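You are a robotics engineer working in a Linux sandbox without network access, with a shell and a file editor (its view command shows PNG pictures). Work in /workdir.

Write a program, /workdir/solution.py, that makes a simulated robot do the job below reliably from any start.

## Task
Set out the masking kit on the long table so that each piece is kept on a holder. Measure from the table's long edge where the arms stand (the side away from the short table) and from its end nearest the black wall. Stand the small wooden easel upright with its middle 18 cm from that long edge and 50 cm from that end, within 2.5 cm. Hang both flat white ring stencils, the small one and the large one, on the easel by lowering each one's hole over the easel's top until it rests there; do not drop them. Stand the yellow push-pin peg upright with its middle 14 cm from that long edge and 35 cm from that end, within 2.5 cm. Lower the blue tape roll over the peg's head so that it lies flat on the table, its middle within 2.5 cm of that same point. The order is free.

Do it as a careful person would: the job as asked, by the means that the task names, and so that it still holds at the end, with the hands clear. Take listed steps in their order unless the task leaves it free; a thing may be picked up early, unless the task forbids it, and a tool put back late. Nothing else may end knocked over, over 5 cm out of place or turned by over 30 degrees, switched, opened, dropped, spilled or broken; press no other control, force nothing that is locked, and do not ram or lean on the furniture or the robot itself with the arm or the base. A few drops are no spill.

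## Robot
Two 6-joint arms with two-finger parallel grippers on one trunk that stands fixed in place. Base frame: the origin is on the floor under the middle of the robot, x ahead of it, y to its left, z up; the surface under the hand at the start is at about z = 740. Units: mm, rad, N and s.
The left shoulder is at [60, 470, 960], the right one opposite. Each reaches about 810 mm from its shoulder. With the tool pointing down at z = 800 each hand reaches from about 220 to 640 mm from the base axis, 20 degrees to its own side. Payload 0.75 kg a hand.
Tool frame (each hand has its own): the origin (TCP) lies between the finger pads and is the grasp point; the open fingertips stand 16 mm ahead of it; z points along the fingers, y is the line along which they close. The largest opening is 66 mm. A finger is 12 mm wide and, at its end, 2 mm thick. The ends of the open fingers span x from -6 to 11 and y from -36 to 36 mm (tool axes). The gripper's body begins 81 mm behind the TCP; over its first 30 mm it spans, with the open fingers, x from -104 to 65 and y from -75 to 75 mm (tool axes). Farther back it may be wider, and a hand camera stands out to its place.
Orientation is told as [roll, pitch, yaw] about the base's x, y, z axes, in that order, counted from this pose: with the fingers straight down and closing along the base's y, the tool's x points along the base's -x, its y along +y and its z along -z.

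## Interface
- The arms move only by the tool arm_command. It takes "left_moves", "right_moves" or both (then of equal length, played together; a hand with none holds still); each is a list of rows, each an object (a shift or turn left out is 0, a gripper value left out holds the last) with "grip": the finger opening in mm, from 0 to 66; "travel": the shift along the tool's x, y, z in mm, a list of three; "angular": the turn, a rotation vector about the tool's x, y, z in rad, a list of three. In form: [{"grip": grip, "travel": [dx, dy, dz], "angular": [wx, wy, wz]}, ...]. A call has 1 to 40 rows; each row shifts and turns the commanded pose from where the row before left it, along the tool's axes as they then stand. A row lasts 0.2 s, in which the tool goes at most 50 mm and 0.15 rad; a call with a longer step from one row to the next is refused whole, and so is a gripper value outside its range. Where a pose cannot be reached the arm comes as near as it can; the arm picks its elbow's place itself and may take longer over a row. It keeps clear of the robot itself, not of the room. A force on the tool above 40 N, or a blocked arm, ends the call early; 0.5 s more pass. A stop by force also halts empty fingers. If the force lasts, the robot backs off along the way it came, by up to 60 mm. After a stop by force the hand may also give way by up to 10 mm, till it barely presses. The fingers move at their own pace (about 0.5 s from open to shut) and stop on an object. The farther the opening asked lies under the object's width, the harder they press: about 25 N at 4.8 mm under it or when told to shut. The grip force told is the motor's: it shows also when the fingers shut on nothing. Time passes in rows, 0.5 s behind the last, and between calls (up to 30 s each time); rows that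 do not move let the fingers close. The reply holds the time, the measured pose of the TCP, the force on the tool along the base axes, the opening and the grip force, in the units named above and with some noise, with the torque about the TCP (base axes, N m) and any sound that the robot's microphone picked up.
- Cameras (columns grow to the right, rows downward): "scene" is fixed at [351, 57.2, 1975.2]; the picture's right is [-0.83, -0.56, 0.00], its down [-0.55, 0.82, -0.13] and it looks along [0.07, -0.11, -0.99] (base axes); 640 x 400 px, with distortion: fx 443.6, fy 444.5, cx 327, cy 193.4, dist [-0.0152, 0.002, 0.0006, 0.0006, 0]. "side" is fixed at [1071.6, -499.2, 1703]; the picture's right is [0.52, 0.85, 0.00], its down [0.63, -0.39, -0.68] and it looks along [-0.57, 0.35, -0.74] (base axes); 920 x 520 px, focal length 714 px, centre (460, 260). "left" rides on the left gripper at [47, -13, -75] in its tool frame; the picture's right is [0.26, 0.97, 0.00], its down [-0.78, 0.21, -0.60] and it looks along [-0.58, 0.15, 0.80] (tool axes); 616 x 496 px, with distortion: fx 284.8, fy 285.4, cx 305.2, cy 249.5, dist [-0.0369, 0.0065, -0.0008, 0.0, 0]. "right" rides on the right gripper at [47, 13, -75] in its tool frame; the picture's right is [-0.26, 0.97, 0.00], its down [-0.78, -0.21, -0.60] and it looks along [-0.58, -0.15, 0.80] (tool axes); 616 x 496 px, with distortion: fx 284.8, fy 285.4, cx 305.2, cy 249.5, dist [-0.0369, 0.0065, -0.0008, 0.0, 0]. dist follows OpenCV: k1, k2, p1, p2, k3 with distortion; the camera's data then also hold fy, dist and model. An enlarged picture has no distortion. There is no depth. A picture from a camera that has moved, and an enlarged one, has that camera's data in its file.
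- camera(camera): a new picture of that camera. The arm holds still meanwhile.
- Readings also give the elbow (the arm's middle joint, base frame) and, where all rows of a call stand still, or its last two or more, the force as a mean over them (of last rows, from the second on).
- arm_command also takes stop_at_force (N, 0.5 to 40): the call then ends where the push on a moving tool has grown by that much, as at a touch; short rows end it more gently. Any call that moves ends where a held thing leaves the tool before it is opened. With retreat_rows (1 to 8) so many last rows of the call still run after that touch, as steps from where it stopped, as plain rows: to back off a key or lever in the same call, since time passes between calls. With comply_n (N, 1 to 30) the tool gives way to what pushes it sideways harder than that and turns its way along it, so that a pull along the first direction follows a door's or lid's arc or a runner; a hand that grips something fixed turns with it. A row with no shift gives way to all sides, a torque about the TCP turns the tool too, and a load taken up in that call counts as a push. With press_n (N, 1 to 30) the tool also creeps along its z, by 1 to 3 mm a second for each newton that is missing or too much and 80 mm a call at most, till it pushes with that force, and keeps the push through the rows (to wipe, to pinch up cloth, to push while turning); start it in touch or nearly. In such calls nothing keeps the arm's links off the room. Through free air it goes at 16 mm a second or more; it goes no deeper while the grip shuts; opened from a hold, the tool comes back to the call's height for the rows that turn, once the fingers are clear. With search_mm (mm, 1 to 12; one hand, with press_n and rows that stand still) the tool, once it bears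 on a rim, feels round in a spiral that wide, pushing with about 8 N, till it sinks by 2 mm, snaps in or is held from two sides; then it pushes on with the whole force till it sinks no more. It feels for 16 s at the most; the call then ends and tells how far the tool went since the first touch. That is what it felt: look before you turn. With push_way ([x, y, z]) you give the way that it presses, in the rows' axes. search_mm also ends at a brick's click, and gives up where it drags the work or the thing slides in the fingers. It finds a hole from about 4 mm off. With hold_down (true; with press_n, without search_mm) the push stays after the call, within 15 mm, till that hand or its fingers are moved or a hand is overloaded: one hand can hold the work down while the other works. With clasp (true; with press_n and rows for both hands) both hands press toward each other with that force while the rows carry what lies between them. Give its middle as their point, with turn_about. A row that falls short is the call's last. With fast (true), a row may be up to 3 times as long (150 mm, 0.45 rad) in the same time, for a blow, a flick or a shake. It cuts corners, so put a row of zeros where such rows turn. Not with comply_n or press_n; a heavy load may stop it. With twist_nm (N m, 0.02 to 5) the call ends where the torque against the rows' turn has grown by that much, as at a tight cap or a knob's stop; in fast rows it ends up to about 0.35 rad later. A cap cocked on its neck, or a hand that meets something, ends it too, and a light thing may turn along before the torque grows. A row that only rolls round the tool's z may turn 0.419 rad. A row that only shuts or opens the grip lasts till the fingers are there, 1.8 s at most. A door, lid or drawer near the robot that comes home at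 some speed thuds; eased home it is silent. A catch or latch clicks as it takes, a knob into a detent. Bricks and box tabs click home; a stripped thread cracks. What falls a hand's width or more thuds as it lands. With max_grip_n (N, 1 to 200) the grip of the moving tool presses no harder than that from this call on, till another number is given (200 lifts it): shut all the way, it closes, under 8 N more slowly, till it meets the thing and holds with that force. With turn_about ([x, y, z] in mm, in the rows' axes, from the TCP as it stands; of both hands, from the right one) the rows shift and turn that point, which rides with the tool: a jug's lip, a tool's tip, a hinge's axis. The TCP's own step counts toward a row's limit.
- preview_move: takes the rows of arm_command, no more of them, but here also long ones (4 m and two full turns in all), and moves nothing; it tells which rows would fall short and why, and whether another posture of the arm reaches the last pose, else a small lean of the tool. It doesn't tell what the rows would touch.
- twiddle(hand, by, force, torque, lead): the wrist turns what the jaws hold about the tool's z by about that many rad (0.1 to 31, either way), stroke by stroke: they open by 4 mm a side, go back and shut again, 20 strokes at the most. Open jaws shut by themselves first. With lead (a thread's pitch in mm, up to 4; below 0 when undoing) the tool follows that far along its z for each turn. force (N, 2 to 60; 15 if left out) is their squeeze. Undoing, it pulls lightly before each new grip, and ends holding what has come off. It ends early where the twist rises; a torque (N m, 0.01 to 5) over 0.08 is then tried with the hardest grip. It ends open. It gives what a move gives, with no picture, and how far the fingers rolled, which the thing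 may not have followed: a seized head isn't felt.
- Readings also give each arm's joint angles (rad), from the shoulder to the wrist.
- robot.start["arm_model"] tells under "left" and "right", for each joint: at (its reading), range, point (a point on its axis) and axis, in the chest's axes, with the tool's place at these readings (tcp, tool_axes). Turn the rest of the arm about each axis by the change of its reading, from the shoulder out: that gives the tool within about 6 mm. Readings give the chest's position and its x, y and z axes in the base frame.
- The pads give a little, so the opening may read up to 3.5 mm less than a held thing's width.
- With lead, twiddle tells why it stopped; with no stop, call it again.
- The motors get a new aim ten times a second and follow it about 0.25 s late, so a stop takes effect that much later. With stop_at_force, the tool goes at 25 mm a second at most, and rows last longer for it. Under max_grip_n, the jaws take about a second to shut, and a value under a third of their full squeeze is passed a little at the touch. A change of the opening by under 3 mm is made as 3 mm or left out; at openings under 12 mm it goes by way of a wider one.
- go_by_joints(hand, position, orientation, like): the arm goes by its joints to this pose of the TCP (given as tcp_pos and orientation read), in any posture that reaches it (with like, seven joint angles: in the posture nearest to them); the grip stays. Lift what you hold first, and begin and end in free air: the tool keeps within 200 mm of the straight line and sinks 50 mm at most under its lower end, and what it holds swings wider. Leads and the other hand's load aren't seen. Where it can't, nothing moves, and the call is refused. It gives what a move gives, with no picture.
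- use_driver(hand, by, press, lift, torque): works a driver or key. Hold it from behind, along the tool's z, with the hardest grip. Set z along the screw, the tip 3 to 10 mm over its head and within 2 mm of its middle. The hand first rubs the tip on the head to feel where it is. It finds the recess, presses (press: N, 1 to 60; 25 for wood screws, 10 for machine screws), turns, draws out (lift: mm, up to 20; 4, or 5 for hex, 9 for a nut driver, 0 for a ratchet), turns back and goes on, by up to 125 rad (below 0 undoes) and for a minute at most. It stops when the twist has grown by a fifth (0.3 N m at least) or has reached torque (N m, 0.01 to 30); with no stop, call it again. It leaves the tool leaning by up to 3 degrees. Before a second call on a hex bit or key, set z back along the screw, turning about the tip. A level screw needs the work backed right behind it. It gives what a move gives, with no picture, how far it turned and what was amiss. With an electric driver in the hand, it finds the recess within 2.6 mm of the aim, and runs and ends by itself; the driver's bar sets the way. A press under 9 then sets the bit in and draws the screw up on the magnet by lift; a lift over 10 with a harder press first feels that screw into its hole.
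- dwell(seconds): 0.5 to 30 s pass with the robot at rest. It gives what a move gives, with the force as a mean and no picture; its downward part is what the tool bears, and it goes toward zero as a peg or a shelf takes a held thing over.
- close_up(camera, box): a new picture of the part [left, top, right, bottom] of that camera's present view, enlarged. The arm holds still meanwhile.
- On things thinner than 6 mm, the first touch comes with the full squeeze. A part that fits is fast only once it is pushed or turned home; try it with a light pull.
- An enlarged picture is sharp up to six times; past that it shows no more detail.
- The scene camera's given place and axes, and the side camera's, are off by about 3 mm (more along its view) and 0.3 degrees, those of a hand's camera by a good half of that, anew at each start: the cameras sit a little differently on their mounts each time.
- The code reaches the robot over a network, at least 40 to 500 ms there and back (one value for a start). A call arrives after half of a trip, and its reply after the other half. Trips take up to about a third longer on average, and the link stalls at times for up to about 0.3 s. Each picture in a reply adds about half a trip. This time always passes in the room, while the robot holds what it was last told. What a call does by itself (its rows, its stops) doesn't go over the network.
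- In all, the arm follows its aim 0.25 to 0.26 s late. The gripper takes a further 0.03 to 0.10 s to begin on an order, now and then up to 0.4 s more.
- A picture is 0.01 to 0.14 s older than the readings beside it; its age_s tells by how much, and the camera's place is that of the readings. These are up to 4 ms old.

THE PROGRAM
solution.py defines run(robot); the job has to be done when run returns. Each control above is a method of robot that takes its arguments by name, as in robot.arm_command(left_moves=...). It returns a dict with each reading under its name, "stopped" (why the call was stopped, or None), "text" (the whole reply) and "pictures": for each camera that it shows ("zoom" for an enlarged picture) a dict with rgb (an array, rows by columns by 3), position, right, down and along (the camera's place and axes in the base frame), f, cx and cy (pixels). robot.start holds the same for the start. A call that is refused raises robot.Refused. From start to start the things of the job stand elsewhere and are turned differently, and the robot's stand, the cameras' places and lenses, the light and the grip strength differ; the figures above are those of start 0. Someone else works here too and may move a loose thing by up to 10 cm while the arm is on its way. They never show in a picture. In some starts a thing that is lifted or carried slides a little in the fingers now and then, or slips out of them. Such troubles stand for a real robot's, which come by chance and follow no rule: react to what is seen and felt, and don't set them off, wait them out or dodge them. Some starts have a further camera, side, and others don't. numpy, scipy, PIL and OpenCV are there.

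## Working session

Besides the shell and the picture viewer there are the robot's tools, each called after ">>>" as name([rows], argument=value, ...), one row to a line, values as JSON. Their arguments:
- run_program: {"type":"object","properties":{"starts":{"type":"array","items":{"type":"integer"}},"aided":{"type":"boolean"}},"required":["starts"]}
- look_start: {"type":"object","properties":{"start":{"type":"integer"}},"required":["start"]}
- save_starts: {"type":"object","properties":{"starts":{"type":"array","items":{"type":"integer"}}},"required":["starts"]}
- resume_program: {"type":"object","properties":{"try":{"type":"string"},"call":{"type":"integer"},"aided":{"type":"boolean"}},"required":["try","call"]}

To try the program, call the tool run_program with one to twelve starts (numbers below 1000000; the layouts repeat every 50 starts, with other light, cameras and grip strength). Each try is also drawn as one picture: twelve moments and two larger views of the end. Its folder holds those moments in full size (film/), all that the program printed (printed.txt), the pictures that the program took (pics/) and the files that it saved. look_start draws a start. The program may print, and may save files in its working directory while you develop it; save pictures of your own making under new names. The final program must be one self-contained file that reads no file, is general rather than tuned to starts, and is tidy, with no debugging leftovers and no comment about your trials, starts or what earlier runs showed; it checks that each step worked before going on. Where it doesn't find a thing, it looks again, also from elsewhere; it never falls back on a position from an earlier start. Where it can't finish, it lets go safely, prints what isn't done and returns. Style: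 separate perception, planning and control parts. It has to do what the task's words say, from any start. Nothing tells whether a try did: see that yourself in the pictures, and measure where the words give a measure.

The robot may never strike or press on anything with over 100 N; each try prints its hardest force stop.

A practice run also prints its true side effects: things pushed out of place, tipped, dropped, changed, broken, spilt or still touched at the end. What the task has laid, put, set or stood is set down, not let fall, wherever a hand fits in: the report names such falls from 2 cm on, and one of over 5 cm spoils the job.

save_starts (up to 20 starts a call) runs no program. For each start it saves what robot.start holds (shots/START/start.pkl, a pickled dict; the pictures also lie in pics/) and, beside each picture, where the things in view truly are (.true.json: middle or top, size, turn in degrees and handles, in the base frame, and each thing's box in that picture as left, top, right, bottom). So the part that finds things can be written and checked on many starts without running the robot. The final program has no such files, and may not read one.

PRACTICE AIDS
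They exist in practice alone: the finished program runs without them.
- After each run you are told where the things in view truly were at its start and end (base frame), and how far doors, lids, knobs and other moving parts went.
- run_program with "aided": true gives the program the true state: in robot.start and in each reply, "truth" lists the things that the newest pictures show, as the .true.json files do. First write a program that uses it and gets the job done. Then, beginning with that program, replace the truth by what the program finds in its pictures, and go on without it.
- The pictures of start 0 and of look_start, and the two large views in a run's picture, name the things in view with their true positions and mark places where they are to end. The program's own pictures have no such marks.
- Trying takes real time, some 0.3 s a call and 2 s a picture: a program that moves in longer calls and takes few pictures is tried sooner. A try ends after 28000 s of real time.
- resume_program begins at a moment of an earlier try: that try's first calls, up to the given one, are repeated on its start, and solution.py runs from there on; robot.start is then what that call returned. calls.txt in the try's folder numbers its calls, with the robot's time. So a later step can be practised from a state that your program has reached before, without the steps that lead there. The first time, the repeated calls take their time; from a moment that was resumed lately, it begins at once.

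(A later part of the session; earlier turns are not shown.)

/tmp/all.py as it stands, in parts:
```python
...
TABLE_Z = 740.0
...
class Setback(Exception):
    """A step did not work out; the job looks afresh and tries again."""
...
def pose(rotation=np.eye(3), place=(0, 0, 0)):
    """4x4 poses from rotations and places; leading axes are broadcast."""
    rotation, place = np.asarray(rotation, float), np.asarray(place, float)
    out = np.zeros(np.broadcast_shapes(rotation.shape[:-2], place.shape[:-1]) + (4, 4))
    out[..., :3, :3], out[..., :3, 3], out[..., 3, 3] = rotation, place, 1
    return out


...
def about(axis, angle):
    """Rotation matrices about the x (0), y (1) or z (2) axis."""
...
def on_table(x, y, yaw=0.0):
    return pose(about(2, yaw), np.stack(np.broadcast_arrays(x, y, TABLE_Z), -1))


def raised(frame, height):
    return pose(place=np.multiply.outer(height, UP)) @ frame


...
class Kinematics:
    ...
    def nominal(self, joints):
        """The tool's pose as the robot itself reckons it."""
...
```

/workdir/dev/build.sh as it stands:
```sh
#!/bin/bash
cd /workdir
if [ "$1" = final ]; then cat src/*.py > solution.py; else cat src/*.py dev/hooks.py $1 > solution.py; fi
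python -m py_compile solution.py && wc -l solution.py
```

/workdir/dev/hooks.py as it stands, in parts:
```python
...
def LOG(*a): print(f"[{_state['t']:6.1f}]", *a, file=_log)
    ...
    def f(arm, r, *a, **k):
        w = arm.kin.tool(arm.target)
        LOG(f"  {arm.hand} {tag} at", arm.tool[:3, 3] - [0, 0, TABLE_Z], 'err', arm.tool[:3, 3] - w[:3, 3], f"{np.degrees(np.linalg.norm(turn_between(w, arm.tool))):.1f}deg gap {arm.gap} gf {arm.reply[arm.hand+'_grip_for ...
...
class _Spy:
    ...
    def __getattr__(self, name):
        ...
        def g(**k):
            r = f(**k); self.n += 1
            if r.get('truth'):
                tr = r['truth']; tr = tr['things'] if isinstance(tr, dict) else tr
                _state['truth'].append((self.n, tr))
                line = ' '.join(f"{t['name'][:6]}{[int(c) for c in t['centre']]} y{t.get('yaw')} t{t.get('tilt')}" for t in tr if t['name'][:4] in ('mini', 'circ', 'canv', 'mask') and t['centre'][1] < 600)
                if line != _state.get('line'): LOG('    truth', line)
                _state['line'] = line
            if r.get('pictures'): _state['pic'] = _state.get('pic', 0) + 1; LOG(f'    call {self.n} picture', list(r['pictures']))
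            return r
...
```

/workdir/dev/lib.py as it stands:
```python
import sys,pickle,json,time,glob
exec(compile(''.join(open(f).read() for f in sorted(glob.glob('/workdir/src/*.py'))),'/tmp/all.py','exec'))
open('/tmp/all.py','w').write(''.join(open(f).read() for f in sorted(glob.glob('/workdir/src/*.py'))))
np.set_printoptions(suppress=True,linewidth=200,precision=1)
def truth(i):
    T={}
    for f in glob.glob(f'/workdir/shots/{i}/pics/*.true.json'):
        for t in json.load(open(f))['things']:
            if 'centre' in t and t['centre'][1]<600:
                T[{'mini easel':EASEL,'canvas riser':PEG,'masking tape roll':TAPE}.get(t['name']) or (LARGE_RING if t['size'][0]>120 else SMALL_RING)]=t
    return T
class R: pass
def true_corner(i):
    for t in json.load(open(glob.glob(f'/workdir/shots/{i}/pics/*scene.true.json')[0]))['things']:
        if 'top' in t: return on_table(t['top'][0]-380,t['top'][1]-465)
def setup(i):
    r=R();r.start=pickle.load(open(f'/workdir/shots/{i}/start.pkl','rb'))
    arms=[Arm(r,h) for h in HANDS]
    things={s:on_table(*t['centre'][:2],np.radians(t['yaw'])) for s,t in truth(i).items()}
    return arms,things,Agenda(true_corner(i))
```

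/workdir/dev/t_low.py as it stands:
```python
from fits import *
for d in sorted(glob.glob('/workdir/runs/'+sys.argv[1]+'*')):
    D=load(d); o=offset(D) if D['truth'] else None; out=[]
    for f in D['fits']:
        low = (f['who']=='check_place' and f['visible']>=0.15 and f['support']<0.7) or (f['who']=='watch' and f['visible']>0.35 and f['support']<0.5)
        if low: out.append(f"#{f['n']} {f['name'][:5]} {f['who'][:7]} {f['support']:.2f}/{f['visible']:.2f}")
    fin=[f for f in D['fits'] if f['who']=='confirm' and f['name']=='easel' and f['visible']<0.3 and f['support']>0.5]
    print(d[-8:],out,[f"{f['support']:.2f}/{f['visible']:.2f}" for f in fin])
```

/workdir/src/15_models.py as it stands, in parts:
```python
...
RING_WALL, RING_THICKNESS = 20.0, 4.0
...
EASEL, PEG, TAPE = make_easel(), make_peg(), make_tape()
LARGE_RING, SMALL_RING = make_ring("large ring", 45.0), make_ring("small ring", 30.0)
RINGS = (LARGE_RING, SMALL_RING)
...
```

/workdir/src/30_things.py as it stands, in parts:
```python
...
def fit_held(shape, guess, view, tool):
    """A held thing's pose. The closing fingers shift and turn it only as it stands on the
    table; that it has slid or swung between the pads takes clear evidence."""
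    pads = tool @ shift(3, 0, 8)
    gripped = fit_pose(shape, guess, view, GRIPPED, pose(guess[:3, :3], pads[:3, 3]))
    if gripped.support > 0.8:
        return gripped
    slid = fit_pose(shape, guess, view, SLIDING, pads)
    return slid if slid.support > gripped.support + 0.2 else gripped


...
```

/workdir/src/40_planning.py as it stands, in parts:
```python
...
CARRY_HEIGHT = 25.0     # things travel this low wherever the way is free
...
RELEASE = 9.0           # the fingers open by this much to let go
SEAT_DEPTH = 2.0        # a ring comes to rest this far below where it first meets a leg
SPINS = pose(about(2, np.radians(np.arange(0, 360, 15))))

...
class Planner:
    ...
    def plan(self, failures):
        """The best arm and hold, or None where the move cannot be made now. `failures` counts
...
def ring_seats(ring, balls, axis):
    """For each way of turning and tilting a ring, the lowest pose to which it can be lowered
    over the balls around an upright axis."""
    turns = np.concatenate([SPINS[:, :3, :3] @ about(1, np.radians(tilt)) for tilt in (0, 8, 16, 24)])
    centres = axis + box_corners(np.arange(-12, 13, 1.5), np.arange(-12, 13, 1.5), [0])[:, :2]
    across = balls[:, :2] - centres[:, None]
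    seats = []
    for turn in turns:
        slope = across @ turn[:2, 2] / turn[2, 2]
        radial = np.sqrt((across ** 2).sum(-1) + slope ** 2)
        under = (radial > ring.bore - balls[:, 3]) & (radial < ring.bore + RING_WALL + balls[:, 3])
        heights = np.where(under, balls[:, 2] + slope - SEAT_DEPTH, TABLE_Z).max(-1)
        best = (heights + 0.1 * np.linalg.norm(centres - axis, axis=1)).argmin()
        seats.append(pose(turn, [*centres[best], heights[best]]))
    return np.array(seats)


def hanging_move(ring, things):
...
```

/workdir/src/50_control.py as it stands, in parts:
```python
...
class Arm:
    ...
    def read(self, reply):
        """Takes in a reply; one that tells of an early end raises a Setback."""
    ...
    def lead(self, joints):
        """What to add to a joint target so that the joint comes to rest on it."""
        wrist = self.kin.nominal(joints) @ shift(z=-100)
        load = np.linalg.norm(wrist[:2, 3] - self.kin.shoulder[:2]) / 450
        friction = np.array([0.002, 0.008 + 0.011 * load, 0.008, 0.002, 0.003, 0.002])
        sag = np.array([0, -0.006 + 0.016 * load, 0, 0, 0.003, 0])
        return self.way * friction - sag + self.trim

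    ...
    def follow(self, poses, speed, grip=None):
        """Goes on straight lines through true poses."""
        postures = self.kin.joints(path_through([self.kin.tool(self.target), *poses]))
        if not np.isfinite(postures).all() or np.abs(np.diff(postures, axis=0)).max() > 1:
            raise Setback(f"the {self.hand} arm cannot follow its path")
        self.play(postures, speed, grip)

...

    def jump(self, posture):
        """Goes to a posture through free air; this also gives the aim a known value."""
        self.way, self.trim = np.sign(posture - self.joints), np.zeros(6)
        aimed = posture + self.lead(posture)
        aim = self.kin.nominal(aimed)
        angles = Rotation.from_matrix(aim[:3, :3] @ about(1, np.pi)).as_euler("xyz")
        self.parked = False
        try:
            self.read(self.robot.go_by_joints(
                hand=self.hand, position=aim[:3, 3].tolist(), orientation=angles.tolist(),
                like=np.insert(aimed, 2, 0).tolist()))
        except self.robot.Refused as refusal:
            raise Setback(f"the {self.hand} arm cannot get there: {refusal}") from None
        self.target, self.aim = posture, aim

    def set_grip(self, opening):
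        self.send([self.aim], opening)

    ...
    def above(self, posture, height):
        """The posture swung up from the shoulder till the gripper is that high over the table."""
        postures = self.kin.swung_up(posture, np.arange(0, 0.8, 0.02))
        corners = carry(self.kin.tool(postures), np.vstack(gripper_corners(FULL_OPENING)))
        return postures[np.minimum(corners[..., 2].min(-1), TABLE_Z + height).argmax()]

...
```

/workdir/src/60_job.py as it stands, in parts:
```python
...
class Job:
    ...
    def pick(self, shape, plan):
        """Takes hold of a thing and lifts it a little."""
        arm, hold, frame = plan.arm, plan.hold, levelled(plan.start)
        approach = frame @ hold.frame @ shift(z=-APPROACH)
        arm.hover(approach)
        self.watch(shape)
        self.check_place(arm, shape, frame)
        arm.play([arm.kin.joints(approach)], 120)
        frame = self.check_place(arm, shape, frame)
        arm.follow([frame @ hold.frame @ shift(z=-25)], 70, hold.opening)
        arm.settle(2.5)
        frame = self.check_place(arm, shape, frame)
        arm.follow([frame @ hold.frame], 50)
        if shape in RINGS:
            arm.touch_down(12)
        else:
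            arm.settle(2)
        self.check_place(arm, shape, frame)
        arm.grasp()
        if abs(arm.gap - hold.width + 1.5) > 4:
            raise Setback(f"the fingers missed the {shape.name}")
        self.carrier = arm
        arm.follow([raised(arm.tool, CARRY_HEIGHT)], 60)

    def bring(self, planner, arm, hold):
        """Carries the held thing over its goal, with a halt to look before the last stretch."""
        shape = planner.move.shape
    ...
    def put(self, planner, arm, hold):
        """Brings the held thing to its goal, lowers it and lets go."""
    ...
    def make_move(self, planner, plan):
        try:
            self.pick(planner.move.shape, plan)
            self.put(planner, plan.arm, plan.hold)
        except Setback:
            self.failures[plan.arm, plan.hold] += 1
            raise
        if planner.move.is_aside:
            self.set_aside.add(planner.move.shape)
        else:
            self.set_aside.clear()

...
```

```bash
cd /workdir; python dev/stats.py 011; for s in 14 21 23 24; do echo "== $s"; grep -B7 -A3 "SETBACK.*cannot get" runs/011_start$s/log.txt | grep -v truth | cut -c1-200; done; cd dev; python t_low.py 011
```

```text
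011_start14   ea fall  1 t 1 mv 2 | pe fall  2 t 0 mv 1 | ta fall  0 t 0 mv 0 | la fall  6 t25/24 push  2 et9 | sm fall  3 t24/24 push  6 et0
011_start15   ea fall  1 t 0 mv 1 | pe fall  3 t 1 mv 1 | ta fall  1 t 0 mv 0 | la fall  7 t26/24 push  2 et3 | sm fall  5 t24/24 push  1 et0
011_start16   ea fall  1 t 0 mv 0 | pe fall  2 t 0 mv 1 | ta fall  3 t 1 mv 1 | la fall  4 t25/24 push  2 et4 | sm fall  3 t24/24 push  5 et0
011_start17   ea fall  0 t 0 mv 1 | pe fall  0 t 0 mv 0 | ta fall  1 t 0 mv 1 | la fall  6 t25/24 push  1 et1 | sm fall  0 t16/16 push  3 et0
011_start19   ea fall  0 t 0 mv 0 | pe fall  0 t 1 mv 0 | ta fall  0 t 0 mv 1 | la fall  4 t26/24 push 10 et7 | sm fall  3 t24/24 push  2 et0
011_start21   ea fall  0 t 0 mv 1 | pe fall  0 t 0 mv 0 | ta fall  0 t 0 mv 0 | la fall  2 t11/ 8 push  1 et2 | sm fall  1 t18/16 push  4 et0
011_start22   ea fall  1 t 0 mv 1 | pe fall  0 t 0 mv 1 | ta fall  0 t 0 mv 0 | la fall 14 t32/24 push  5 et12 | sm fall  5 t24/24 push  3 et0
011_start23   ea fall  0 t 0 mv 0 | pe fall  0 t 0 mv 0 | ta fall  0 t 1 mv 1 | la fall  4 t24/24 push  4 et0 | sm fall  4 t24/24 push  2 et0
011_start24   ea fall  4 t 0 mv 4 | pe fall  0 t 2 mv 1 | ta fall  0 t 0 mv 0 | la fall  7 t17/16 push  5 et14 | sm fall  0 t16/16 push  2 et0
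011_start25   ea fall  0 t 0 mv 0 | pe fall  0 t 0 mv 0 | ta fall  0 t 0 mv 0 | la fall  5 t26/24 push  3 et7 | sm fall  3 t25/24 push  6 et0
011_start26   ea fall  2 t 1 mv 2 | pe fall  0 t 0 mv 0 | ta fall  0 t 0 mv 1 | la fall  8 t25/24 push  3 et1 | sm fall  5 t25/24 push  2 et0
011_start4    ea fall  0 t 0 mv 0 | pe fall  0 t 0 mv 0 | ta fall  0 t 0 mv 0 | la fall  5 t26/24 push  4 et8 | sm fall  3 t24/24 push  1 et0
== 14
[  15.7]     call 14 picture ['left']
[  17.6]     call 16 picture ['left']
[  23.4]     call 19 picture ['right']
[  25.2]     call 21 picture ['right']
[  27.5]     call 23 picture ['right']
[  29.5]     call 25 picture ['right']
[  31.5]     call 27 picture ['right']
[  31.5] SETBACK the right arm cannot get there: it found no way there; nothing moved
[  35.2]   right withdraw at [498.5 -80.9 250.5] err [-0.  -0.8 -9.6] 1.1deg gap 65.9 gf 0.1 F [14.0, 12.3, -1.1] bend 1.08
[  37.9]     call 31 picture ['zoom']
[  37.9]     call 32 picture ['zoom']
== 21
[  71.2]   right follow at [423.2 -30.8 101.3] err [-1.4  0.4  1.2] 0.4deg gap 5.6 gf 24.9 F [-4.0, -4.1, 5.9] bend 1.35
[  71.2]   right settle at [423.2 -30.8 101.3] err [-1.4  0.4  1.2] 0.4deg gap 5.6 gf 24.9 F [-4.0, -4.1, 5.9] bend 1.35
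[  72.2]   right set_grip at [421.9 -31.4  99.2] err [-2.6 -0.3 -0.9] 0.4deg gap 15.5 gf 0.0 F [-3.9, -7.6, 3.0] bend 1.36
[  77.0]   right withdraw at [387.5 -49.2 244.3] err [-1.5 -1.5  1.2] 0.4deg gap 15.5 gf 0.1 F [9.8, 14.3, -2.3] bend 1.50
[  77.0] PUT easel [446. -15.   0.] yaw -105 tilt 0.0
[  77.0] SETBACK the right arm cannot get there: it found no way there; nothing moved
[  80.4]   right withdraw at [358.1 -68.7 271.8] err [-0.8 -0.8 -9.1] 0.9deg gap 15.5 gf 0.1 F [8.8, 13.8, -1.6] bend 1.57
[  83.4]     call 65 picture ['zoom']
[  83.4]   fit#26 small ring sup 1.00 vis 1.00 [300.2  63.1   0.5] yaw 0 tilt 0.3 d [0.  0.  0.5] rot [-0.1  0.3  0. ] confirm
== 23
[ 226.1]   left follow at [403.1  39.1  31.7] err [ 1.4 -0.8  3.7] 0.3deg gap 16.5 gf 33.1 F [-5.6, 8.6, 5.7] bend 1.31
[ 227.0]   left settle at [403.1  39.2  29.2] err [ 1.4 -0.7  1.2] 0.3deg gap 16.5 gf 33.0 F [5.0, -7.6, 6.1] bend 1.31
[ 228.4]   left set_grip at [402.9  39.2  29.2] err [ 1.2 -0.7  1.2] 0.3deg gap 28.7 gf 0.1 F [0.2, -0.2, -0.3] bend 1.31
[ 233.5]   left withdraw at [381.9  38.  260.2] err [-0.5  2.1 -2. ] 0.5deg gap 28.7 gf 0.2 F [8.1, -15.4, 1.6] bend 1.41
[ 233.5] PUT large ring [457.2  35.7  36. ] yaw 165 tilt 24.0
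[ 233.5] SETBACK the left arm cannot get there: it found no way there; nothing moved
[ 236.9]   left withdraw at [354.3  54.8 292.2] err [-1.  -0.  -6.9] 1.0deg gap 28.7 gf 0.1 F [8.3, -14.6, 1.1] bend 1.44
[ 240.1]     call 202 picture ['zoom']
[ 240.1]   fit#117 small ring sup 1.00 vis 1.00 [309.9 106.5  -0.2] yaw -0 tilt 0.1 d [ 0.  -0.  -0.2] rot [-0.1 -0.1 -0. ] confirm
== 24
[  17.5]     call 14 picture ['left']
[  19.9]     call 16 picture ['left']
[  26.3]     call 19 picture ['right']
[  28.6]     call 21 picture ['right']
[  31.3]     call 23 picture ['right']
[  33.8]     call 25 picture ['right']
[  36.2]     call 27 picture ['right']
[  36.2] SETBACK the right arm cannot get there: it found no way there; nothing moved
[  40.7]   right withdraw at [497.4 -80.6 251.5] err [ -0.8  -0.9 -10.1] 1.1deg gap 66.0 gf 0.1 F [13.6, 13.7, -0.9] bend 1.08
[  43.6]     call 31 picture ['zoom']
[  43.6]     call 32 picture ['zoom']
_start14 [] ['0.90/0.30']
_start15 [] ['1.00/0.25']
_start16 [] []
_start17 [] []
_start19 [] []
_start21 ['#36 peg check_p 0.00/0.80'] ['0.74/0.22']
_start22 [] []
_start23 ['#88 large check_p 0.18/0.41'] ['1.00/0.25']
_start24 ['#62 tape  check_p 0.06/0.69'] ['0.94/0.25']
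_start25 [] ['0.97/0.21']
_start26 [] ['1.00/0.22']
1_start4 [] []
```

```bash
cd /workdir; grep -h " touch_down at" runs/011_*/log.txt | sed 's/.*touch_down at//; s/err.*//' | paste - - - - - -; grep -h -B2 " relax at" runs/011_*/log.txt | grep follow | sed 's/.*err//; s/deg.*F/ F/; s/bend.*//' | paste - - - ; grep -E "PUT|CORNER|truth" runs/011_start19/log.txt | cut -c1-170 | grep -B2 -E "PUT|CORNER"
```

```text
 [368.4 259.1  12.7] 	 [316.2 135.   13.6] 	 [358.5 263.2  15.8] 	 [362.9 100.   16.1] 	 [339.4 255.   12.4] 	 [336.1 190.2  12.7] 
 [350.5 220.2  14.6] 	 [343.5 137.8  15.4] 	 [318.8 250.   15.8] 	 [326.8 120.8  15.6] 	 [360.7 209.7  17.7] 	 [262.8  75.7  17.4] 
 [349.  356.2  15.6] 	 [293.  196.1  15.6] 	 [371.8 203.2  14.2] 	 [346.9 120.2  14.1] 	 [345.2 209.3  13. ] 	 [309. 142.  14.] 
 [285.8 216.9  19.1] 	 [287.9 156.2  18.9] 	 [360.6 328.   11.2] 	 [265.1 156.9  11.1] 	 [343.5 303.4  14.4] 	 [338.5 133.4  15.9] 
 [1.4 0.5 2.7] 0.4 F [-7.3, 7.7, 13.7] 	 [1.6 0.5 4.6] 0.4 F [-8.5, 7.4, 20.5] 	 [ 1.  -1.8  1.8] 0.3 F [-7.7, 9.9, 5.0] 
 [ 1.3 -2.   3.5] 0.3 F [-6.0, 7.8, 9.3] 	 [ 2.4 -1.2  1.9] 0.4 F [-6.2, 5.5, 11.4] 	 [ 2.5 -1.2  3.8] 0.4 F [-9.9, 7.4, 17.7] 
 [ 3.5 -2.1  4.2] 0.8 F [-3.3, 3.6, 7.0] 	 [ 3.5 -2.2  6.2] 0.8 F [-3.7, 4.0, 11.5] 	 [ 4.7 -2.1  2.5] 0.9 F [-1.6, 1.7, 11.8] 
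 [ 4.8 -2.2  4.4] 1.0 F [-4.7, 4.1, 18.6] 	 [ 1.2 -3.1  2.6] 0.5 F [-4.9, 6.2, 13.2] 	 [ 1.3 -3.1  4.6] 0.5 F [-8.1, 9.8, 15.9] 
 [-0.6  0.5  1.8] 0.1 F [-2.2, -2.4, 12.6] 	 [-0.3  0.2  3.8] 0.4 F [-4.1, 0.1, 16.6] 	 [ 1.7 -1.6  3.4] 0.3 F [-2.9, 3.1, 8.9] 
 [ 1.7 -1.6  5.4] 0.3 F [-7.8, 8.6, 14.1] 	 [ 1.5 -0.2  1.8] 0.2 F [-8.1, 8.0, 14.6] 	 [ 1.8 -0.3  3.6] 0.6 F [-4.7, 6.5, 20.9] 
 [ 2.4 -1.9  1.5] 0.3 F [-3.8, 6.8, 7.7] 	 [ 2.6 -1.9  3.4] 0.3 F [-4.4, 8.4, 10.2] 	 [0.2 0.6 1.6] 0.2 F [-10.5, 10.4, 13.7] 
 [1.4 0.4 3.7] 0.4 F [-13.2, 11.3, 18.6] 	 [0.4 1.5 1.6] 0.4 F [-9.4, 16.5, 10.8] 	 [0.8 1.3 3.5] 0.5 F [-8.0, 17.6, 17.4] 
 [4.2 0.1 1.7] 0.7 F [-2.9, 1.6, 9.2] 	 [4.3 0.1 3.6] 0.7 F [-2.5, 1.0, 14.4] 	 [ 0.8 -1.5  1.6] 0.2 F [-7.5, 8.6, 9.5] 
 [ 0.9 -1.6  3.6] 0.2 F [-6.0, 5.9, 13.3] 	 [ 0.4 -2.   2. ] 0.2 F [-8.3, 7.6, 10.8] 	 [ 0.5 -2.1  4. ] 0.4 F [-9.4, 8.7, 16.1] 
 [ 0.5 -2.3  2.1] 0.3 F [-5.2, 7.4, 8.3] 	 [ 0.6 -2.4  4. ] 0.3 F [-6.3, 7.7, 12.2] 	 [ 0.2 -0.1  2. ] 0.2 F [-4.9, 1.6, 15.1] 
 [ 0.3 -0.4  4. ] 0.4 F [-5.2, 4.5, 18.9] 	 [ 1.7 -1.9  2.1] 0.7 F [-6.1, 8.5, 9.7] 	 [ 2.  -2.3  4. ] 0.4 F [-1.4, 3.1, 11.1] 
 [ 1.3 -3.1  2.8] 0.5 F [-7.1, 8.3, 16.7] 	 [ 1.4 -3.1  4.7] 0.6 F [-7.3, 6.8, 23.3] 	 [ 1.1 -1.1  2.9] 0.2 F [-5.6, 6.1, 11.4] 
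 [ 1.2 -1.3  4.8] 0.2 F [-6.8, 8.9, 16.1] 	 [ 1.4 -1.   1.4] 0.2 F [-4.7, 0.7, 11.7] 	 [ 1.5 -1.   3.4] 0.3 F [-10.2, 4.2, 16.2] 
 [ 0.5 -1.8  1.3] 0.2 F [-5.8, 7.4, 9.6] 	 [ 0.7 -1.9  3.3] 0.5 F [-3.4, 5.6, 16.3] 	 [ 0.2 -0.1  2.3] 0.3 F [2.0, -0.8, 15.2] 
 [ 0.3 -0.   4.2] 0.3 F [-0.7, -0.3, 20.1] 	 [-0.6 -0.2  2.9] 0.3 F [-1.3, 2.2, 13.4] 	 [-0.6 -0.2  4.9] 0.3 F [-3.0, 2.9, 16.4] 
[   0.0]     truth mini e[618, 179, 810] y35.0 t0 circle[360, 111, 742] y180.0 t0 circle[365, 260, 742] y180.0 t0 canvas[637, -144, 755] y95.0 t0 maskin[390, -293, 752] y
[  33.3] CORNER [ 332. -454.    0.] yaw 0 tilt 0.0 base [ 5.1  8.2 -0.2] [(array([ 1. , -0.1,  0.1, -3.1,  1.3, -0.7]), array([ 1.4, -2.4,  0.3])), (array([-0.3, -0.2, -0
--
[  71.4]     truth mini e[508, 38, 810] y15.0 t0 circle[360, 111, 742] y180.0 t0 circle[365, 260, 742] y180.0 t0 canvas[637, -144, 755] y95.0 t0 maskin[390, -293, 752] y-
[  73.6]     truth mini e[510, 38, 810] y15.0 t0 circle[360, 111, 742] y180.0 t0 circle[365, 260, 742] y180.0 t0 canvas[637, -144, 755] y95.0 t0 maskin[390, -293, 752] y-
[  80.2] PUT easel [512.  46.   0.] yaw 15 tilt 0.0
--
[ 110.0]     truth mini e[510, 38, 810] y15.0 t0 circle[360, 111, 742] y180.0 t0 circle[365, 260, 742] y180.0 t0 canvas[467, -111, 755] y80.0 t1 maskin[390, -293, 752] y-
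[ 112.0]     truth mini e[510, 38, 810] y15.0 t0 circle[360, 111, 742] y180.0 t0 circle[365, 260, 742] y180.0 t0 canvas[467, -111, 755] y80.0 t0 maskin[390, -293, 752] y-
[ 118.9] PUT peg [ 472. -104.    0.] yaw 180 tilt 0.0
--
[ 150.6]     truth mini e[510, 38, 810] y15.0 t0 circle[360, 111, 742] y180.0 t0 circle[365, 260, 742] y180.0 t0 canvas[467, -111, 755] y80.0 t0 maskin[466, -116, 752] y-
[ 152.4]     truth mini e[510, 38, 810] y15.0 t0 circle[360, 111, 742] y180.0 t0 circle[365, 260, 742] y180.0 t0 canvas[467, -111, 755] y80.0 t0 maskin[466, -115, 752] y-
[ 158.7] PUT tape roll [ 470.2 -108.1    0. ] yaw -105 tilt 0.0
--
[ 200.3]     truth mini e[517, 31, 810] y12.0 t0 circle[360, 111, 742] y180.0 t0 circle[517, 31, 777] y133.0 t16 canvas[467, -111, 755] y80.0 t0 maskin[466, -115, 752] y-
[ 201.3]     truth mini e[517, 31, 810] y12.0 t0 circle[360, 111, 742] y180.0 t0 circle[516, 32, 777] y132.0 t16 canvas[467, -111, 755] y80.0 t0 maskin[466, -115, 752] y-
[ 206.6] PUT large ring [513.2  44.8  35.9] yaw 150 tilt 24.0
--
[ 245.4]     truth mini e[519, 29, 810] y13.0 t0 circle[519, 25, 819] y145.0 t9 circle[519, 29, 777] y133.0 t15 canvas[467, -111, 755] y80.0 t0 maskin[466, -115, 752] y-1
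[ 246.9]     truth mini e[519, 30, 810] y13.0 t0 circle[519, 26, 819] y145.0 t8 circle[518, 30, 777] y133.0 t15 canvas[467, -111, 755] y80.0 t0 maskin[466, -115, 752] y-1
[ 251.5] PUT small ring [520.9  35.6  77.5] yaw 150 tilt 24.0
```

```bash
cd /workdir; for s in 19 22 24; do echo "== $s"; grep -B22 "PUT large" runs/011_start$s/log.txt | grep -v picture | sed -E 's/circle\[[0-9, ]*742\] y180.0 t0//; s/canvas.*//' | cut -c1-180; done
```

```text
== 19
[ 190.4]   fit#101 large ring sup 0.97 vis 0.39 [514.2  45.4 187.3] yaw 150 tilt 24.1 d [-0.4 -0.1  0.1] rot [-0.  0. -0.] check_hold
[ 190.4]   fit#102 easel sup 1.00 vis 0.26 [514.6  45.8   0.2] yaw 15 tilt 0.2 d [-0.2  1.   0.2] rot [ 0.2 -0.1  0.7] check_place
[ 190.4]     truth mini e[510, 38, 810] y15.0 t0  circle[511, 37, 929] y131.0 t24 
[ 192.0]   left follow at [464.3  70.2 180. ] err [-0.3  0.6 -2.1] 0.3deg gap 16.8 gf 23.9 F [-13.7, 14.9, -2.1] bend 1.14
[ 192.0]   left settle at [464.3  70.2 180. ] err [-0.3  0.6 -2.1] 0.3deg gap 16.8 gf 23.9 F [-13.7, 14.9, -2.1] bend 1.14
[ 192.0]     truth mini e[510, 38, 810] y15.0 t0  circle[510, 38, 789] y131.0 t24 
[ 196.0]   left follow at [463.8  70.6  40.1] err [-0.8  1.  -2.7] 0.4deg gap 16.8 gf 23.9 F [4.1, -3.4, 4.5] bend 1.26
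[ 196.0]     truth mini e[510, 38, 810] y15.0 t0  circle[510, 37, 789] y131.0 t24 
[ 196.8]     truth mini e[510, 38, 810] y15.0 t0  circle[510, 36, 792] y131.0 t24 
[ 197.6]   left settle at [463.8  69.6  42.5] err [-0.8  0.  -0.3] 0.3deg gap 16.8 gf 24.1 F [14.4, -16.6, -8.0] bend 1.27
[ 197.6]   fit#103 large ring sup 0.89 vis 0.39 [513.9  43.8  50.4] yaw 150 tilt 24.5 d [-0.2  0.   0.1] rot [-0.  0. -0.] check_hold
[ 197.6]     truth mini e[507, 37, 812] y13.0 t6  circle[509, 37, 781] y131.0 t26 
[ 199.5]   left follow at [463.8  70.   30.8] err [-1.   0.4  2.1] 0.5deg gap 16.7 gf 24.2 F [-6.0, 6.9, 7.9] bend 1.26
[ 199.5]     truth mini e[508, 33, 812] y12.0 t7  circle[510, 33, 781] y130.0 t26 
[ 200.3]   left settle at [465.   66.5  29.6] err [ 0.2 -3.1  0.9] 0.7deg gap 16.7 gf 23.8 F [-13.1, 12.2, 6.0] bend 1.25
[ 200.3]     truth mini e[517, 31, 810] y12.0 t0  circle[517, 31, 777] y133.0 t16 
[ 201.3]   left set_grip at [465.6  66.3  29.1] err [ 0.8 -3.3  0.5] 0.7deg gap 28.7 gf 0.1 F [-10.8, 13.1, 4.6] bend 1.25
[ 201.3]     truth mini e[517, 31, 810] y12.0 t0  circle[516, 32, 777] y132.0 t16 
[ 206.6]   left withdraw at [449.7  70.3 259.2] err [-0.1 -0.6  0.4] 0.2deg gap 28.7 gf 0.0 F [12.6, -14.2, 1.0] bend 1.38
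[ 206.6] PUT large ring [513.2  44.8  35.9] yaw 150 tilt 24.0
== 22
[ 195.9]   fit#103 easel sup 0.87 vis 0.33 [457.5  93.7   0.1] yaw -29 tilt 0.1 d [0.1 1.1 0.1] rot [ 0.1 -0.  -0.2] check_place
[ 195.9]     truth mini e[457, 94, 810] y-29.0 t0  circle[454, 98, 932] y-134.0 t26 
[ 197.7]   left follow at [443.8 150.8 179.9] err [ 0.3  0.9 -3.7] 0.4deg gap 16.8 gf 30.4 F [3.0, -3.1, 3.9] bend 1.37
[ 197.7]     truth mini e[457, 94, 810] y-29.0 t0  circle[454, 98, 937] y-134.0 t27 
[ 198.5]   left settle at [443.5 151.3 184.4] err [-0.   1.4  0.7] 0.3deg gap 16.8 gf 29.9 F [13.6, -7.1, -2.0] bend 1.37
[ 198.5]     truth mini e[457, 94, 810] y-29.0 t0  circle[455, 99, 796] y-134.0 t27 
[ 202.9]   left follow at [443.7 152.3  43.5] err [ 0.2  2.4 -0.1] 0.2deg gap 16.8 gf 30.1 F [0.5, -0.4, 4.7] bend 1.48
[ 202.9]     truth mini e[457, 94, 810] y-29.0 t0  circle[455, 97, 796] y-134.0 t27 
[ 203.8]   left settle at [444.3 149.8  43.9] err [ 0.8 -0.1  0.2] 0.2deg gap 16.8 gf 29.5 F [-12.0, 7.8, 4.6] bend 1.48
[ 203.8]     truth mini e[457, 94, 810] y-29.0 t0  circle[456, 97, 796] y-134.0 t27 
[ 203.8]   fit#104 large ring sup 0.50 vis 0.27 [457.4  95.3  49.4] yaw 105 tilt 24.1 d [0.2 0.2 0. ] rot [ 0. -0. -0.] check_hold
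[ 203.8]   fit#105 large ring sup 0.92 vis 0.25 [453.1  91.7  44.6] yaw 101 tilt 28.8 d [-4.1 -3.4 -4.7] rot [20.  -2.5 -0. ] slide
[ 203.8]     truth mini e[460, 93, 811] y-27.0 t1  circle[458, 98, 795] y-129.0 t32 
[ 212.8]     truth mini e[460, 94, 811] y-27.0 t1  circle[457, 99, 795] y-129.0 t32 
[ 214.2]   left follow at [441.9 149.8  38.4] err [ 2.  -1.8  5.7] 1.0deg gap 16.5 gf 30.2 F [12.2, -7.1, -6.4] bend 1.72
[ 214.2]     truth mini e[452, 104, 814] y-26.0 t12  circle[455, 101, 789] y-132.0 t32 
[ 215.3]   left settle at [440.  151.9  32.8] err [0.1 0.2 0.1] 0.3deg gap 16.8 gf 30.3 F [1.0, 0.9, 5.7] bend 1.72
[ 215.3]     truth mini e[460, 98, 810] y-19.0 t0  circle[459, 98, 775] y-132.0 t10 
[ 217.2]   left set_grip at [440.  151.2  32.8] err [ 0.1 -0.4  0. ] 0.5deg gap 28.6 gf 0.0 F [1.1, -0.7, -2.6] bend 1.72
[ 223.4]   left withdraw at [426.4 172.  259.2] err [-1.2  3.4 -3.1] 0.9deg gap 28.6 gf 0.1 F [2.3, -1.3, -7.3] bend 1.87
[ 223.4] PUT large ring [456.   95.2  35.2] yaw 105 tilt 24.0
== 24
[ 299.6]   fit#112 easel sup 0.89 vis 0.75 [451.1  30.5   0.1] yaw -150 tilt 0.0 d [0.1 0.4 0. ] rot [-0.   0.1 -0.8] watch
[ 299.6]     truth mini e[457, 35, 810] y-149.0 t0  circle[454, 32, 919] y114.0 t16 
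[ 304.4]   left follow at [421.7 -22.3 175.7] err [-0.5 -0.3 -4.1] 0.4deg gap 16.6 gf 33.7 F [-11.5, 22.9, -1.8] bend 0.79
[ 304.4]   fit#113 large ring sup 1.00 vis 0.29 [448.6  27.6 176.9] yaw -120 tilt 16.3 d [-0.2 -0.   0.1] rot [0. 0. 0.] check_hold
[ 304.4]   fit#114 easel sup 0.00 vis 0.00 [451.   30.1   0. ] yaw -149 tilt 0.0 d [0. 0. 0.] rot [0. 0. 0.] check_place
[ 304.4]     truth mini e[457, 35, 810] y-149.0 t0  circle[454, 31, 919] y114.0 t16 
[ 306.7]   left follow at [422.1 -23.1 176. ] err [-0.3 -1.1 -3.7] 0.3deg gap 16.6 gf 32.6 F [-11.4, 23.2, -2.5] bend 0.78
[ 306.7]     truth mini e[457, 35, 810] y-149.0 t0  circle[455, 33, 922] y113.0 t16 
[ 307.9]   left settle at [422.2 -22.1 178.4] err [-0.2 -0.  -1.3] 0.4deg gap 16.6 gf 33.5 F [11.7, -25.9, -0.9] bend 0.78
[ 307.9]     truth mini e[457, 35, 810] y-149.0 t0  circle[454, 35, 793] y114.0 t16 
[ 311.7]   left follow at [422.2 -20.7  50.1] err [-0.2  1.3 -0.7] 0.3deg gap 16.6 gf 33.2 F [0.9, -4.4, 5.4] bend 0.91
[ 311.7]   left settle at [422.2 -20.7  50.1] err [-0.2  1.3 -0.7] 0.3deg gap 16.6 gf 33.2 F [0.9, -4.4, 5.4] bend 0.91
[ 311.7]   fit#115 large ring sup 0.97 vis 0.31 [448.9  29.2  51.1] yaw -120 tilt 16.2 d [-0.3 -0.2  0. ] rot [ 0. -0.  0.] check_hold
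[ 311.7]     truth mini e[452, 24, 814] y-152.0 t14  circle[455, 35, 782] y114.0 t17 
[ 314.1]   left follow at [423.1 -20.5  37.9] err [0.5 1.3 1.1] 0.2deg gap 16.6 gf 33.2 F [1.0, -2.5, 7.3] bend 0.92
[ 314.1]   left settle at [423.1 -20.5  37.9] err [0.5 1.3 1.1] 0.2deg gap 16.6 gf 33.2 F [1.0, -2.5, 7.3] bend 0.92
[ 314.1]     truth mini e[462, 36, 810] y-151.0 t0  circle[461, 37, 775] y114.0 t9 
[ 315.1]   left set_grip at [422.8 -20.1  35.3] err [ 0.2  1.7 -1.4] 0.2deg gap 28.5 gf 0.0 F [-0.4, -2.4, 4.0] bend 0.92
[ 320.3]   left withdraw at [389.5 -26.2 243.9] err [-0.9  1.2 -2.2] 0.7deg gap 28.5 gf 0.1 F [6.2, -12.6, -4.4] bend 1.05
[ 320.3] PUT large ring [448.   28.6  37.9] yaw -120 tilt 16.0
```

```bash
cd /workdir; python - <<'E'
s=open('src/40_planning.py').read()
s=s.replace('''        under = (radial > ring.bore - balls[:, 3]) & (radial < ring.bore + RING_WALL + balls[:, 3])
        heights = np.where(under, balls[:, 2] + slope - SEAT_DEPTH, TABLE_Z).max(-1)
''','''        beside = np.maximum(np.abs(radial - ring.bore - RING_WALL / 2) - RING_WALL / 2, 0)
        bulge = np.sqrt(np.maximum(balls[:, 3] ** 2 - beside ** 2, 0))
        heights = np.where(bulge > 0, balls[:, 2] + bulge + slope, TABLE_Z).max(-1)
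''')
s=s.replace('''SEAT_DEPTH = 2.0        # a ring comes to rest this far below where it first meets a leg
''','')
open('src/40_planning.py','w').write(s)
s=open('src/30_things.py').read()
s=s.replace('''    table; that it has slid or swung between the pads takes clear evidence."""''','''    table; that it has slid or swung between the pads takes clear evidence. A ring is too thin
    to slide far without falling out."""''')
s=s.replace("    if gripped.support > 0.8:\n","    if gripped.support > 0.8 or shape in RINGS:\n")
open('src/30_things.py','w').write(s)
s=open('src/60_job.py').read()
s=s.replace('''        """Takes hold of a thing and lifts it a little."""''','''        """Takes hold of a thing and lifts it a little; gives the hold as it has turned out."""''')
s=s.replace('''        self.carrier = arm
        arm.follow([raised(arm.tool, CARRY_HEIGHT)], 60)
''','''        self.carrier = arm
        height = (arm.tool - frame @ hold.frame)[2, 3]
        arm.follow([raised(arm.tool, CARRY_HEIGHT)], 60)
        return dataclasses.replace(hold, frame=raised(hold.frame, height))
''')
s=s.replace('''            self.pick(planner.move.shape, plan)
            self.put(planner, plan.arm, plan.hold)
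''','''            self.put(planner, plan.arm, self.pick(planner.move.shape, plan))
''')
open('src/60_job.py','w').write(s)
s=open('src/50_control.py').read()
old=s[s.index("    def jump(self, posture):"):s.index("    def set_grip(")]
new='''    def jump(self, posture, splits=2):
        """Goes to a posture through free air; this also gives the aim a known value. Where the
        robot finds no way, it is sent half of the way first."""
        self.way, self.trim = np.sign(posture - self.joints), np.zeros(6)
        aimed = posture + self.lead(posture)
        aim = self.kin.nominal(aimed)
        angles = Rotation.from_matrix(aim[:3, :3] @ about(1, np.pi)).as_euler("xyz")
        self.parked = False
        try:
            self.read(self.robot.go_by_joints(
                hand=self.hand, position=aim[:3, 3].tolist(), orientation=angles.tolist(),
                like=np.insert(aimed, 2, 0).tolist()))
            self.target, self.aim = posture, aim
        except self.robot.Refused as refusal:
            if not splits:
                raise Setback(f"the {self.hand} arm cannot get there: {refusal}") from None
            self.jump(self.above((self.joints + posture) / 2, self.TRAVEL_HEIGHT), splits - 1)
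            self.jump(posture, splits - 1)

'''
s=s.replace(old,new)
open('src/50_control.py','w').write(s)
s=open('dev/hooks.py').read()
s=s.replace("            r = f(**k); self.n += 1\n","            try: r = f(**k)\n            except self.Refused as e: LOG('REFUSED', name, e, k if name == 'go_by_joints' else ''); raise\n            self.n += 1\n")
open('dev/hooks.py','w').write(s)
E
cat dev/t_plan.py; cd dev; cat > t_seat.py <<'E'
from lib import *
things={EASEL:on_table(455,40,0)}
m=hanging_move(LARGE_RING,things)
for k in range(4): print((m.goals[k*24:(k+1)*24,2,3]-TABLE_Z).round(0))
things[LARGE_RING]=pose(about(0,-0.15),[455,40,773.5])
m=hanging_move(SMALL_RING,things)
for k in range(4): print((m.goals[k*24:(k+1)*24,2,3]-TABLE_Z).round(0))
E
python t_seat.py
```

```text
exec(open('/workdir/dev/lib.py').read())
def simulate(arms,things,ag,verbose=True):
    j=Job.__new__(Job);j.arms,j.things,j.agenda,j.failures,j.set_aside=arms,things,ag,collections.Counter(),set();seq=[]
    for n in range(12):
        t0=time.time();c=j.choose()
        if c is None: break
        pl,plan=c;move=pl.move
        goal,path=pl.delivery(plan.arm,plan.hold,raised(plan.start,25))
        T0,T1=plan.start@plan.hold.frame,goal@plan.hold.frame;kin=plan.arm.kin
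        k=[j for j,g in enumerate(move.goals) if np.allclose(g,goal)][0]
        pc,qc=pl.pick_costs(plan.arm,plan.hold,plan.start[None])[0],pl.put_costs(plan.arm,plan.hold)[k]
        bend=min((kin.joints(path@plan.hold.frame)[:,2]).min(),kin.joints(withdrawal(T0))[:,2].min())-kin.crook
        seq.append(f"{move.shape.name[:5]}{'*'*move.is_aside}:{plan.arm.hand[0]}{plan.hold.width:.0f}/{180-np.degrees(tilt_of(T0)):.0f} c{pc:.1f}+{qc:.1f} b{bend:.1f}")
        if verbose: print(f'  {move.shape.name:10s} {plan.arm.hand:5s} w{plan.hold.width:4.0f} hc{plan.hold.cost:.1f} pick{pc:.1f} put{qc:.1f} lean {180-np.degrees(tilt_of(T0)):.0f}/{180-np.degrees(tilt_of(T1)):.0f} tilt {np.degrees(tilt_of(goal)):.0f} z {goal[2,3]-740:.0f} hmax {height_of(path,pl.load).max():.0f} n{len(path)} yaw {np.degrees(heading(goal)):.0f} bend {bend:.2f} {time.time()-t0:.1f}s')
        if move.is_aside: j.set_aside.add(move.shape)
        else: j.set_aside.clear()
        things[move.shape]=goal if move.shape not in RINGS or move.is_aside else pose(place=[*things[EASEL][:2,3],740+(35 if move.shape is LARGE_RING else 76)])
    return [s.name for s in ag.undone(things)],seq
if __name__=='__main__':
  for i in map(int,sys.argv[1:]):
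    u,seq=simulate(*setup(i),verbose=len(sys.argv)<5);print(i,u,' | '.join(seq),flush=True)
[36. 36. 36. 36. 36. 36. 36. 36. 36. 36. 36. 36. 36. 36. 36. 36. 36. 36. 36. 36. 36. 36. 36. 36.]
[42. 40. 39. 37. 35. 35. 34. 35. 35. 37. 39. 40. 42. 43. 44. 44. 44. 43. 41. 43. 44. 44. 44. 43.]
[47. 45. 42. 39. 36. 36. 37. 36. 36. 39. 42. 45. 47. 49. 50. 51. 50. 49. 47. 49. 50. 51. 50. 49.]
[51. 49. 45. 40. 39. 40. 40. 40. 39. 40. 45. 49. 51. 55. 58. 58. 58. 56. 52. 56. 58. 58. 58. 55.]
[76. 76. 76. 76. 76. 76. 76. 76. 76. 76. 76. 76. 76. 76. 76. 76. 76. 76. 76. 76. 76. 76. 76. 76.]
[78. 78. 78. 78. 79. 78. 77. 78. 79. 78. 78. 78. 78. 77. 77. 77. 78. 78. 77. 78. 78. 77. 77. 77.]
[78. 79. 79. 78. 79. 79. 77. 79. 79. 78. 79. 79. 78. 79. 80. 79. 78. 77. 77. 77. 78. 79. 80. 79.]
[81. 81. 81. 81. 81. 80. 80. 80. 81. 81. 81. 81. 81. 81. 82. 81. 80. 80. 79. 80. 80. 81. 82. 81.]
```

```bash
cd /workdir; dev/build.sh; cd dev; (OMP_NUM_THREADS=1 python t_plan.py $(seq 0 2 29) > /tmp/p0.txt &  OMP_NUM_THREADS=1 python t_plan.py $(seq 1 2 29) > /tmp/p1.txt; wait); sort -n /tmp/p0.txt /tmp/p1.txt
```

```text
1627 solution.py
0 [] easel:l7/50 c0.0+0.0 b1.1 | peg:r22/20 c0.0+0.0 b1.1 | tape :r13/0 c0.0+1.0 b1.3 | large:l20/0 c0.0+3.6 b1.4 | small:l20/0 c0.0+2.9 b1.4
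1 [] easel:l7/35 c0.0+0.0 b1.1 | peg:r22/0 c0.2+0.4 b0.9 | tape :r13/0 c0.0+1.0 b1.1 | large:l20/30 c0.0+4.2 b0.8 | small:l20/0 c0.0+2.3 b0.9
2 [] easel:l30/0 c0.0+0.5 b1.0 | peg:r22/35 c1.1+0.0 b0.8 | tape :r13/0 c0.0+1.0 b1.3 | large:l20/0 c0.0+3.6 b1.1 | small:l20/0 c0.0+1.8 b1.2
3 [] easel:l7/50 c0.1+0.0 b1.0 | peg:r22/0 c0.0+0.0 b1.1 | tape :r13/0 c0.0+1.0 b1.4 | large:l20/30 c0.0+3.9 b0.8 | small:l20/0 c0.0+2.1 b1.2
4 [] easel:l30/20 c0.0+0.1 b1.0 | peg:r22/50 c1.3+0.0 b0.9 | tape :r13/0 c0.0+1.0 b1.3 | large:l20/0 c0.0+3.8 b1.3 | small:l20/0 c0.0+2.6 b1.1
5 [] easel:r7/50 c0.0+0.0 b1.1 | peg:r22/35 c1.1+0.0 b0.8 | tape :r13/0 c0.0+1.0 b1.2 | large:l20/30 c0.0+2.3 b1.1 | small:l20/15 c0.0+2.6 b0.9
6 [] easel:l7/65 c1.6+1.3 b0.8 | peg:r22/20 c0.0+0.0 b1.1 | tape :r13/0 c0.0+1.0 b1.4 | large:l20/0 c0.0+3.7 b1.2 | small:r20/0 c0.3+2.1 b0.9
7 [] easel:r7/50 c0.3+0.0 b0.9 | peg:r22/20 c0.1+0.0 b1.0 | tape :r13/0 c0.0+1.0 b1.1 | large:l20/0 c0.0+3.8 b1.0 | small:l20/15 c0.0+2.5 b1.1
8 [] easel:l7/50 c0.0+1.6 b1.1 | peg:r22/20 c0.0+0.0 b1.0 | tape :r13/0 c0.0+1.0 b1.2 | large:l20/30 c0.0+1.9 b1.4 | small:l20/0 c0.0+3.2 b1.6
9 [] easel:l7/50 c0.0+0.0 b1.1 | peg:r22/0 c0.0+0.0 b1.5 | tape :r13/0 c0.0+1.0 b1.3 | large:l20/30 c0.0+3.9 b0.8 | small:l20/0 c0.0+2.1 b1.1
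10 [] easel:r7/50 c0.6+0.0 b0.9 | peg:r22/0 c0.0+0.0 b1.3 | tape :r13/0 c0.0+1.0 b1.1 | large:l20/0 c0.0+3.7 b1.5 | small:l20/0 c0.0+2.8 b1.5
11 [] easel:l7/35 c0.0+0.0 b1.2 | peg:r22/50 c1.4+0.0 b0.9 | tape :r13/0 c0.0+1.3 b1.0 | large:l20/0 c0.0+3.9 b1.4 | small:l20/0 c0.0+2.6 b1.2
12 [] easel:l7/50 c1.7+0.0 b0.7 | peg:r22/0 c0.4+0.0 b0.9 | tape :r13/0 c0.0+1.0 b1.1 | large:l20/30 c0.0+3.1 b1.0 | small:l20/0 c0.0+2.0 b1.2
13 [] easel:r7/50 c0.4+0.0 b0.9 | peg:r22/35 c0.0+0.0 b1.1 | tape :r13/0 c0.0+1.0 b1.4 | large:l20/0 c0.0+3.7 b1.1 | small:l20/0 c0.0+2.9 b1.2
14 [] easel:r7/35 c0.2+0.0 b1.1 | peg:r22/20 c0.3+0.0 b0.9 | tape :r13/0 c0.0+1.0 b1.1 | large:l20/0 c0.0+4.2 b0.9 | small:l20/0 c0.0+2.5 b1.1
15 [] easel:l7/36 c0.6+0.0 b0.9 | peg:r22/20 c0.0+0.0 b1.1 | tape :r13/0 c0.0+1.0 b1.3 | large:l20/15 c0.0+2.9 b1.0 | small:l20/0 c0.0+3.8 b0.8
16 [] easel:l7/35 c0.2+0.0 b1.3 | peg:r22/20 c0.0+0.0 b1.2 | tape :r13/0 c0.0+1.0 b1.2 | large:l20/30 c0.0+1.7 b1.0 | small:l20/0 c0.0+2.6 b1.4
17 [] easel:r7/65 c0.7+0.1 b0.9 | peg:r22/35 c0.1+0.0 b1.0 | tape :r13/0 c0.0+1.0 b1.4 | large:l20/30 c0.0+1.8 b1.0 | small:l20/0 c0.0+1.7 b1.0
18 [] easel:l30/0 c0.3+0.4 b0.9 | peg:l22/50 c1.3+0.0 b0.8 | tape :r13/0 c0.0+1.0 b1.2 | large:l20/0 c0.0+3.7 b1.4 | small:l20/0 c0.0+2.4 b0.9
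19 [] easel:l7/50 c0.0+0.0 b1.3 | peg:r22/35 c0.6+0.0 b0.9 | tape :r13/0 c0.0+1.0 b1.1 | large:l20/0 c0.0+3.6 b1.2 | small:l20/0 c0.0+2.7 b1.0
20 [] easel:l7/35 c0.0+0.0 b1.1 | peg:r22/20 c0.0+0.0 b1.1 | tape :r13/0 c0.0+1.0 b1.3 | large:l20/0 c0.0+4.7 b0.8 | small:l20/0 c0.0+2.5 b1.0
21 [] easel:r7/35 c0.2+0.0 b1.3 | peg:r22/0 c0.0+0.0 b1.3 | tape :r13/0 c0.0+1.0 b1.2 | large:l20/30 c0.0+2.6 b0.8 | small:l20/0 c0.0+2.7 b1.0
22 [] easel:l7/50 c0.0+0.0 b1.1 | peg:r22/0 c0.0+0.4 b0.9 | tape :r13/0 c0.0+1.0 b1.1 | large:l20/0 c0.0+3.6 b1.4 | small:l20/0 c0.0+2.7 b1.5
23 [] easel:r7/50 c0.0+0.0 b1.1 | peg:r22/0 c0.0+0.0 b1.1 | tape :r13/0 c0.0+1.0 b1.4 | large:l20/0 c0.0+3.7 b1.1 | small:l20/0 c0.0+3.9 b0.8
24 [] easel:l7/50 c0.3+0.0 b0.9 | peg:r22/35 c0.5+0.0 b0.9 | tape :r13/0 c0.0+1.0 b1.3 | large:l20/30 c0.0+3.1 b1.0 | small:l20/0 c0.0+2.0 b1.2
25 [] easel:r7/50 c0.0+0.0 b1.1 | peg:r22/0 c0.0+0.0 b1.0 | tape :r13/0 c0.0+1.0 b1.4 | large:l20/0 c0.0+3.4 b1.3 | small:l20/0 c0.0+2.7 b1.3
26 [] easel:r7/50 c0.5+0.1 b0.9 | peg:r22/0 c0.0+0.4 b0.9 | tape :r13/0 c0.0+1.0 b1.1 | large:l20/0 c0.0+3.6 b1.4 | small:l20/0 c0.0+2.9 b1.5
27 [] easel:l7/50 c0.6+0.0 b1.0 | peg:r22/35 c1.1+0.0 b0.8 | tape :r13/0 c0.0+1.0 b1.4 | large:l20/0 c0.0+3.7 b1.1 | small:l20/0 c0.0+2.9 b1.2
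28 [] easel:l7/50 c0.4+0.0 b0.9 | peg:r22/0 c0.6+0.0 b0.9 | tape :r13/0 c0.0+1.0 b1.1 | large:l20/0 c0.0+4.7 b0.8 | small:l20/0 c0.0+2.5 b1.0
29 [] easel:l7/50 c0.1+0.0 b1.0 | peg:r22/35 c0.0+0.0 b1.1 | tape :r13/0 c0.0+1.0 b1.4 | large:l20/0 c0.0+3.6 b1.2 | small:l20/0 c0.0+2.9 b1.3
```

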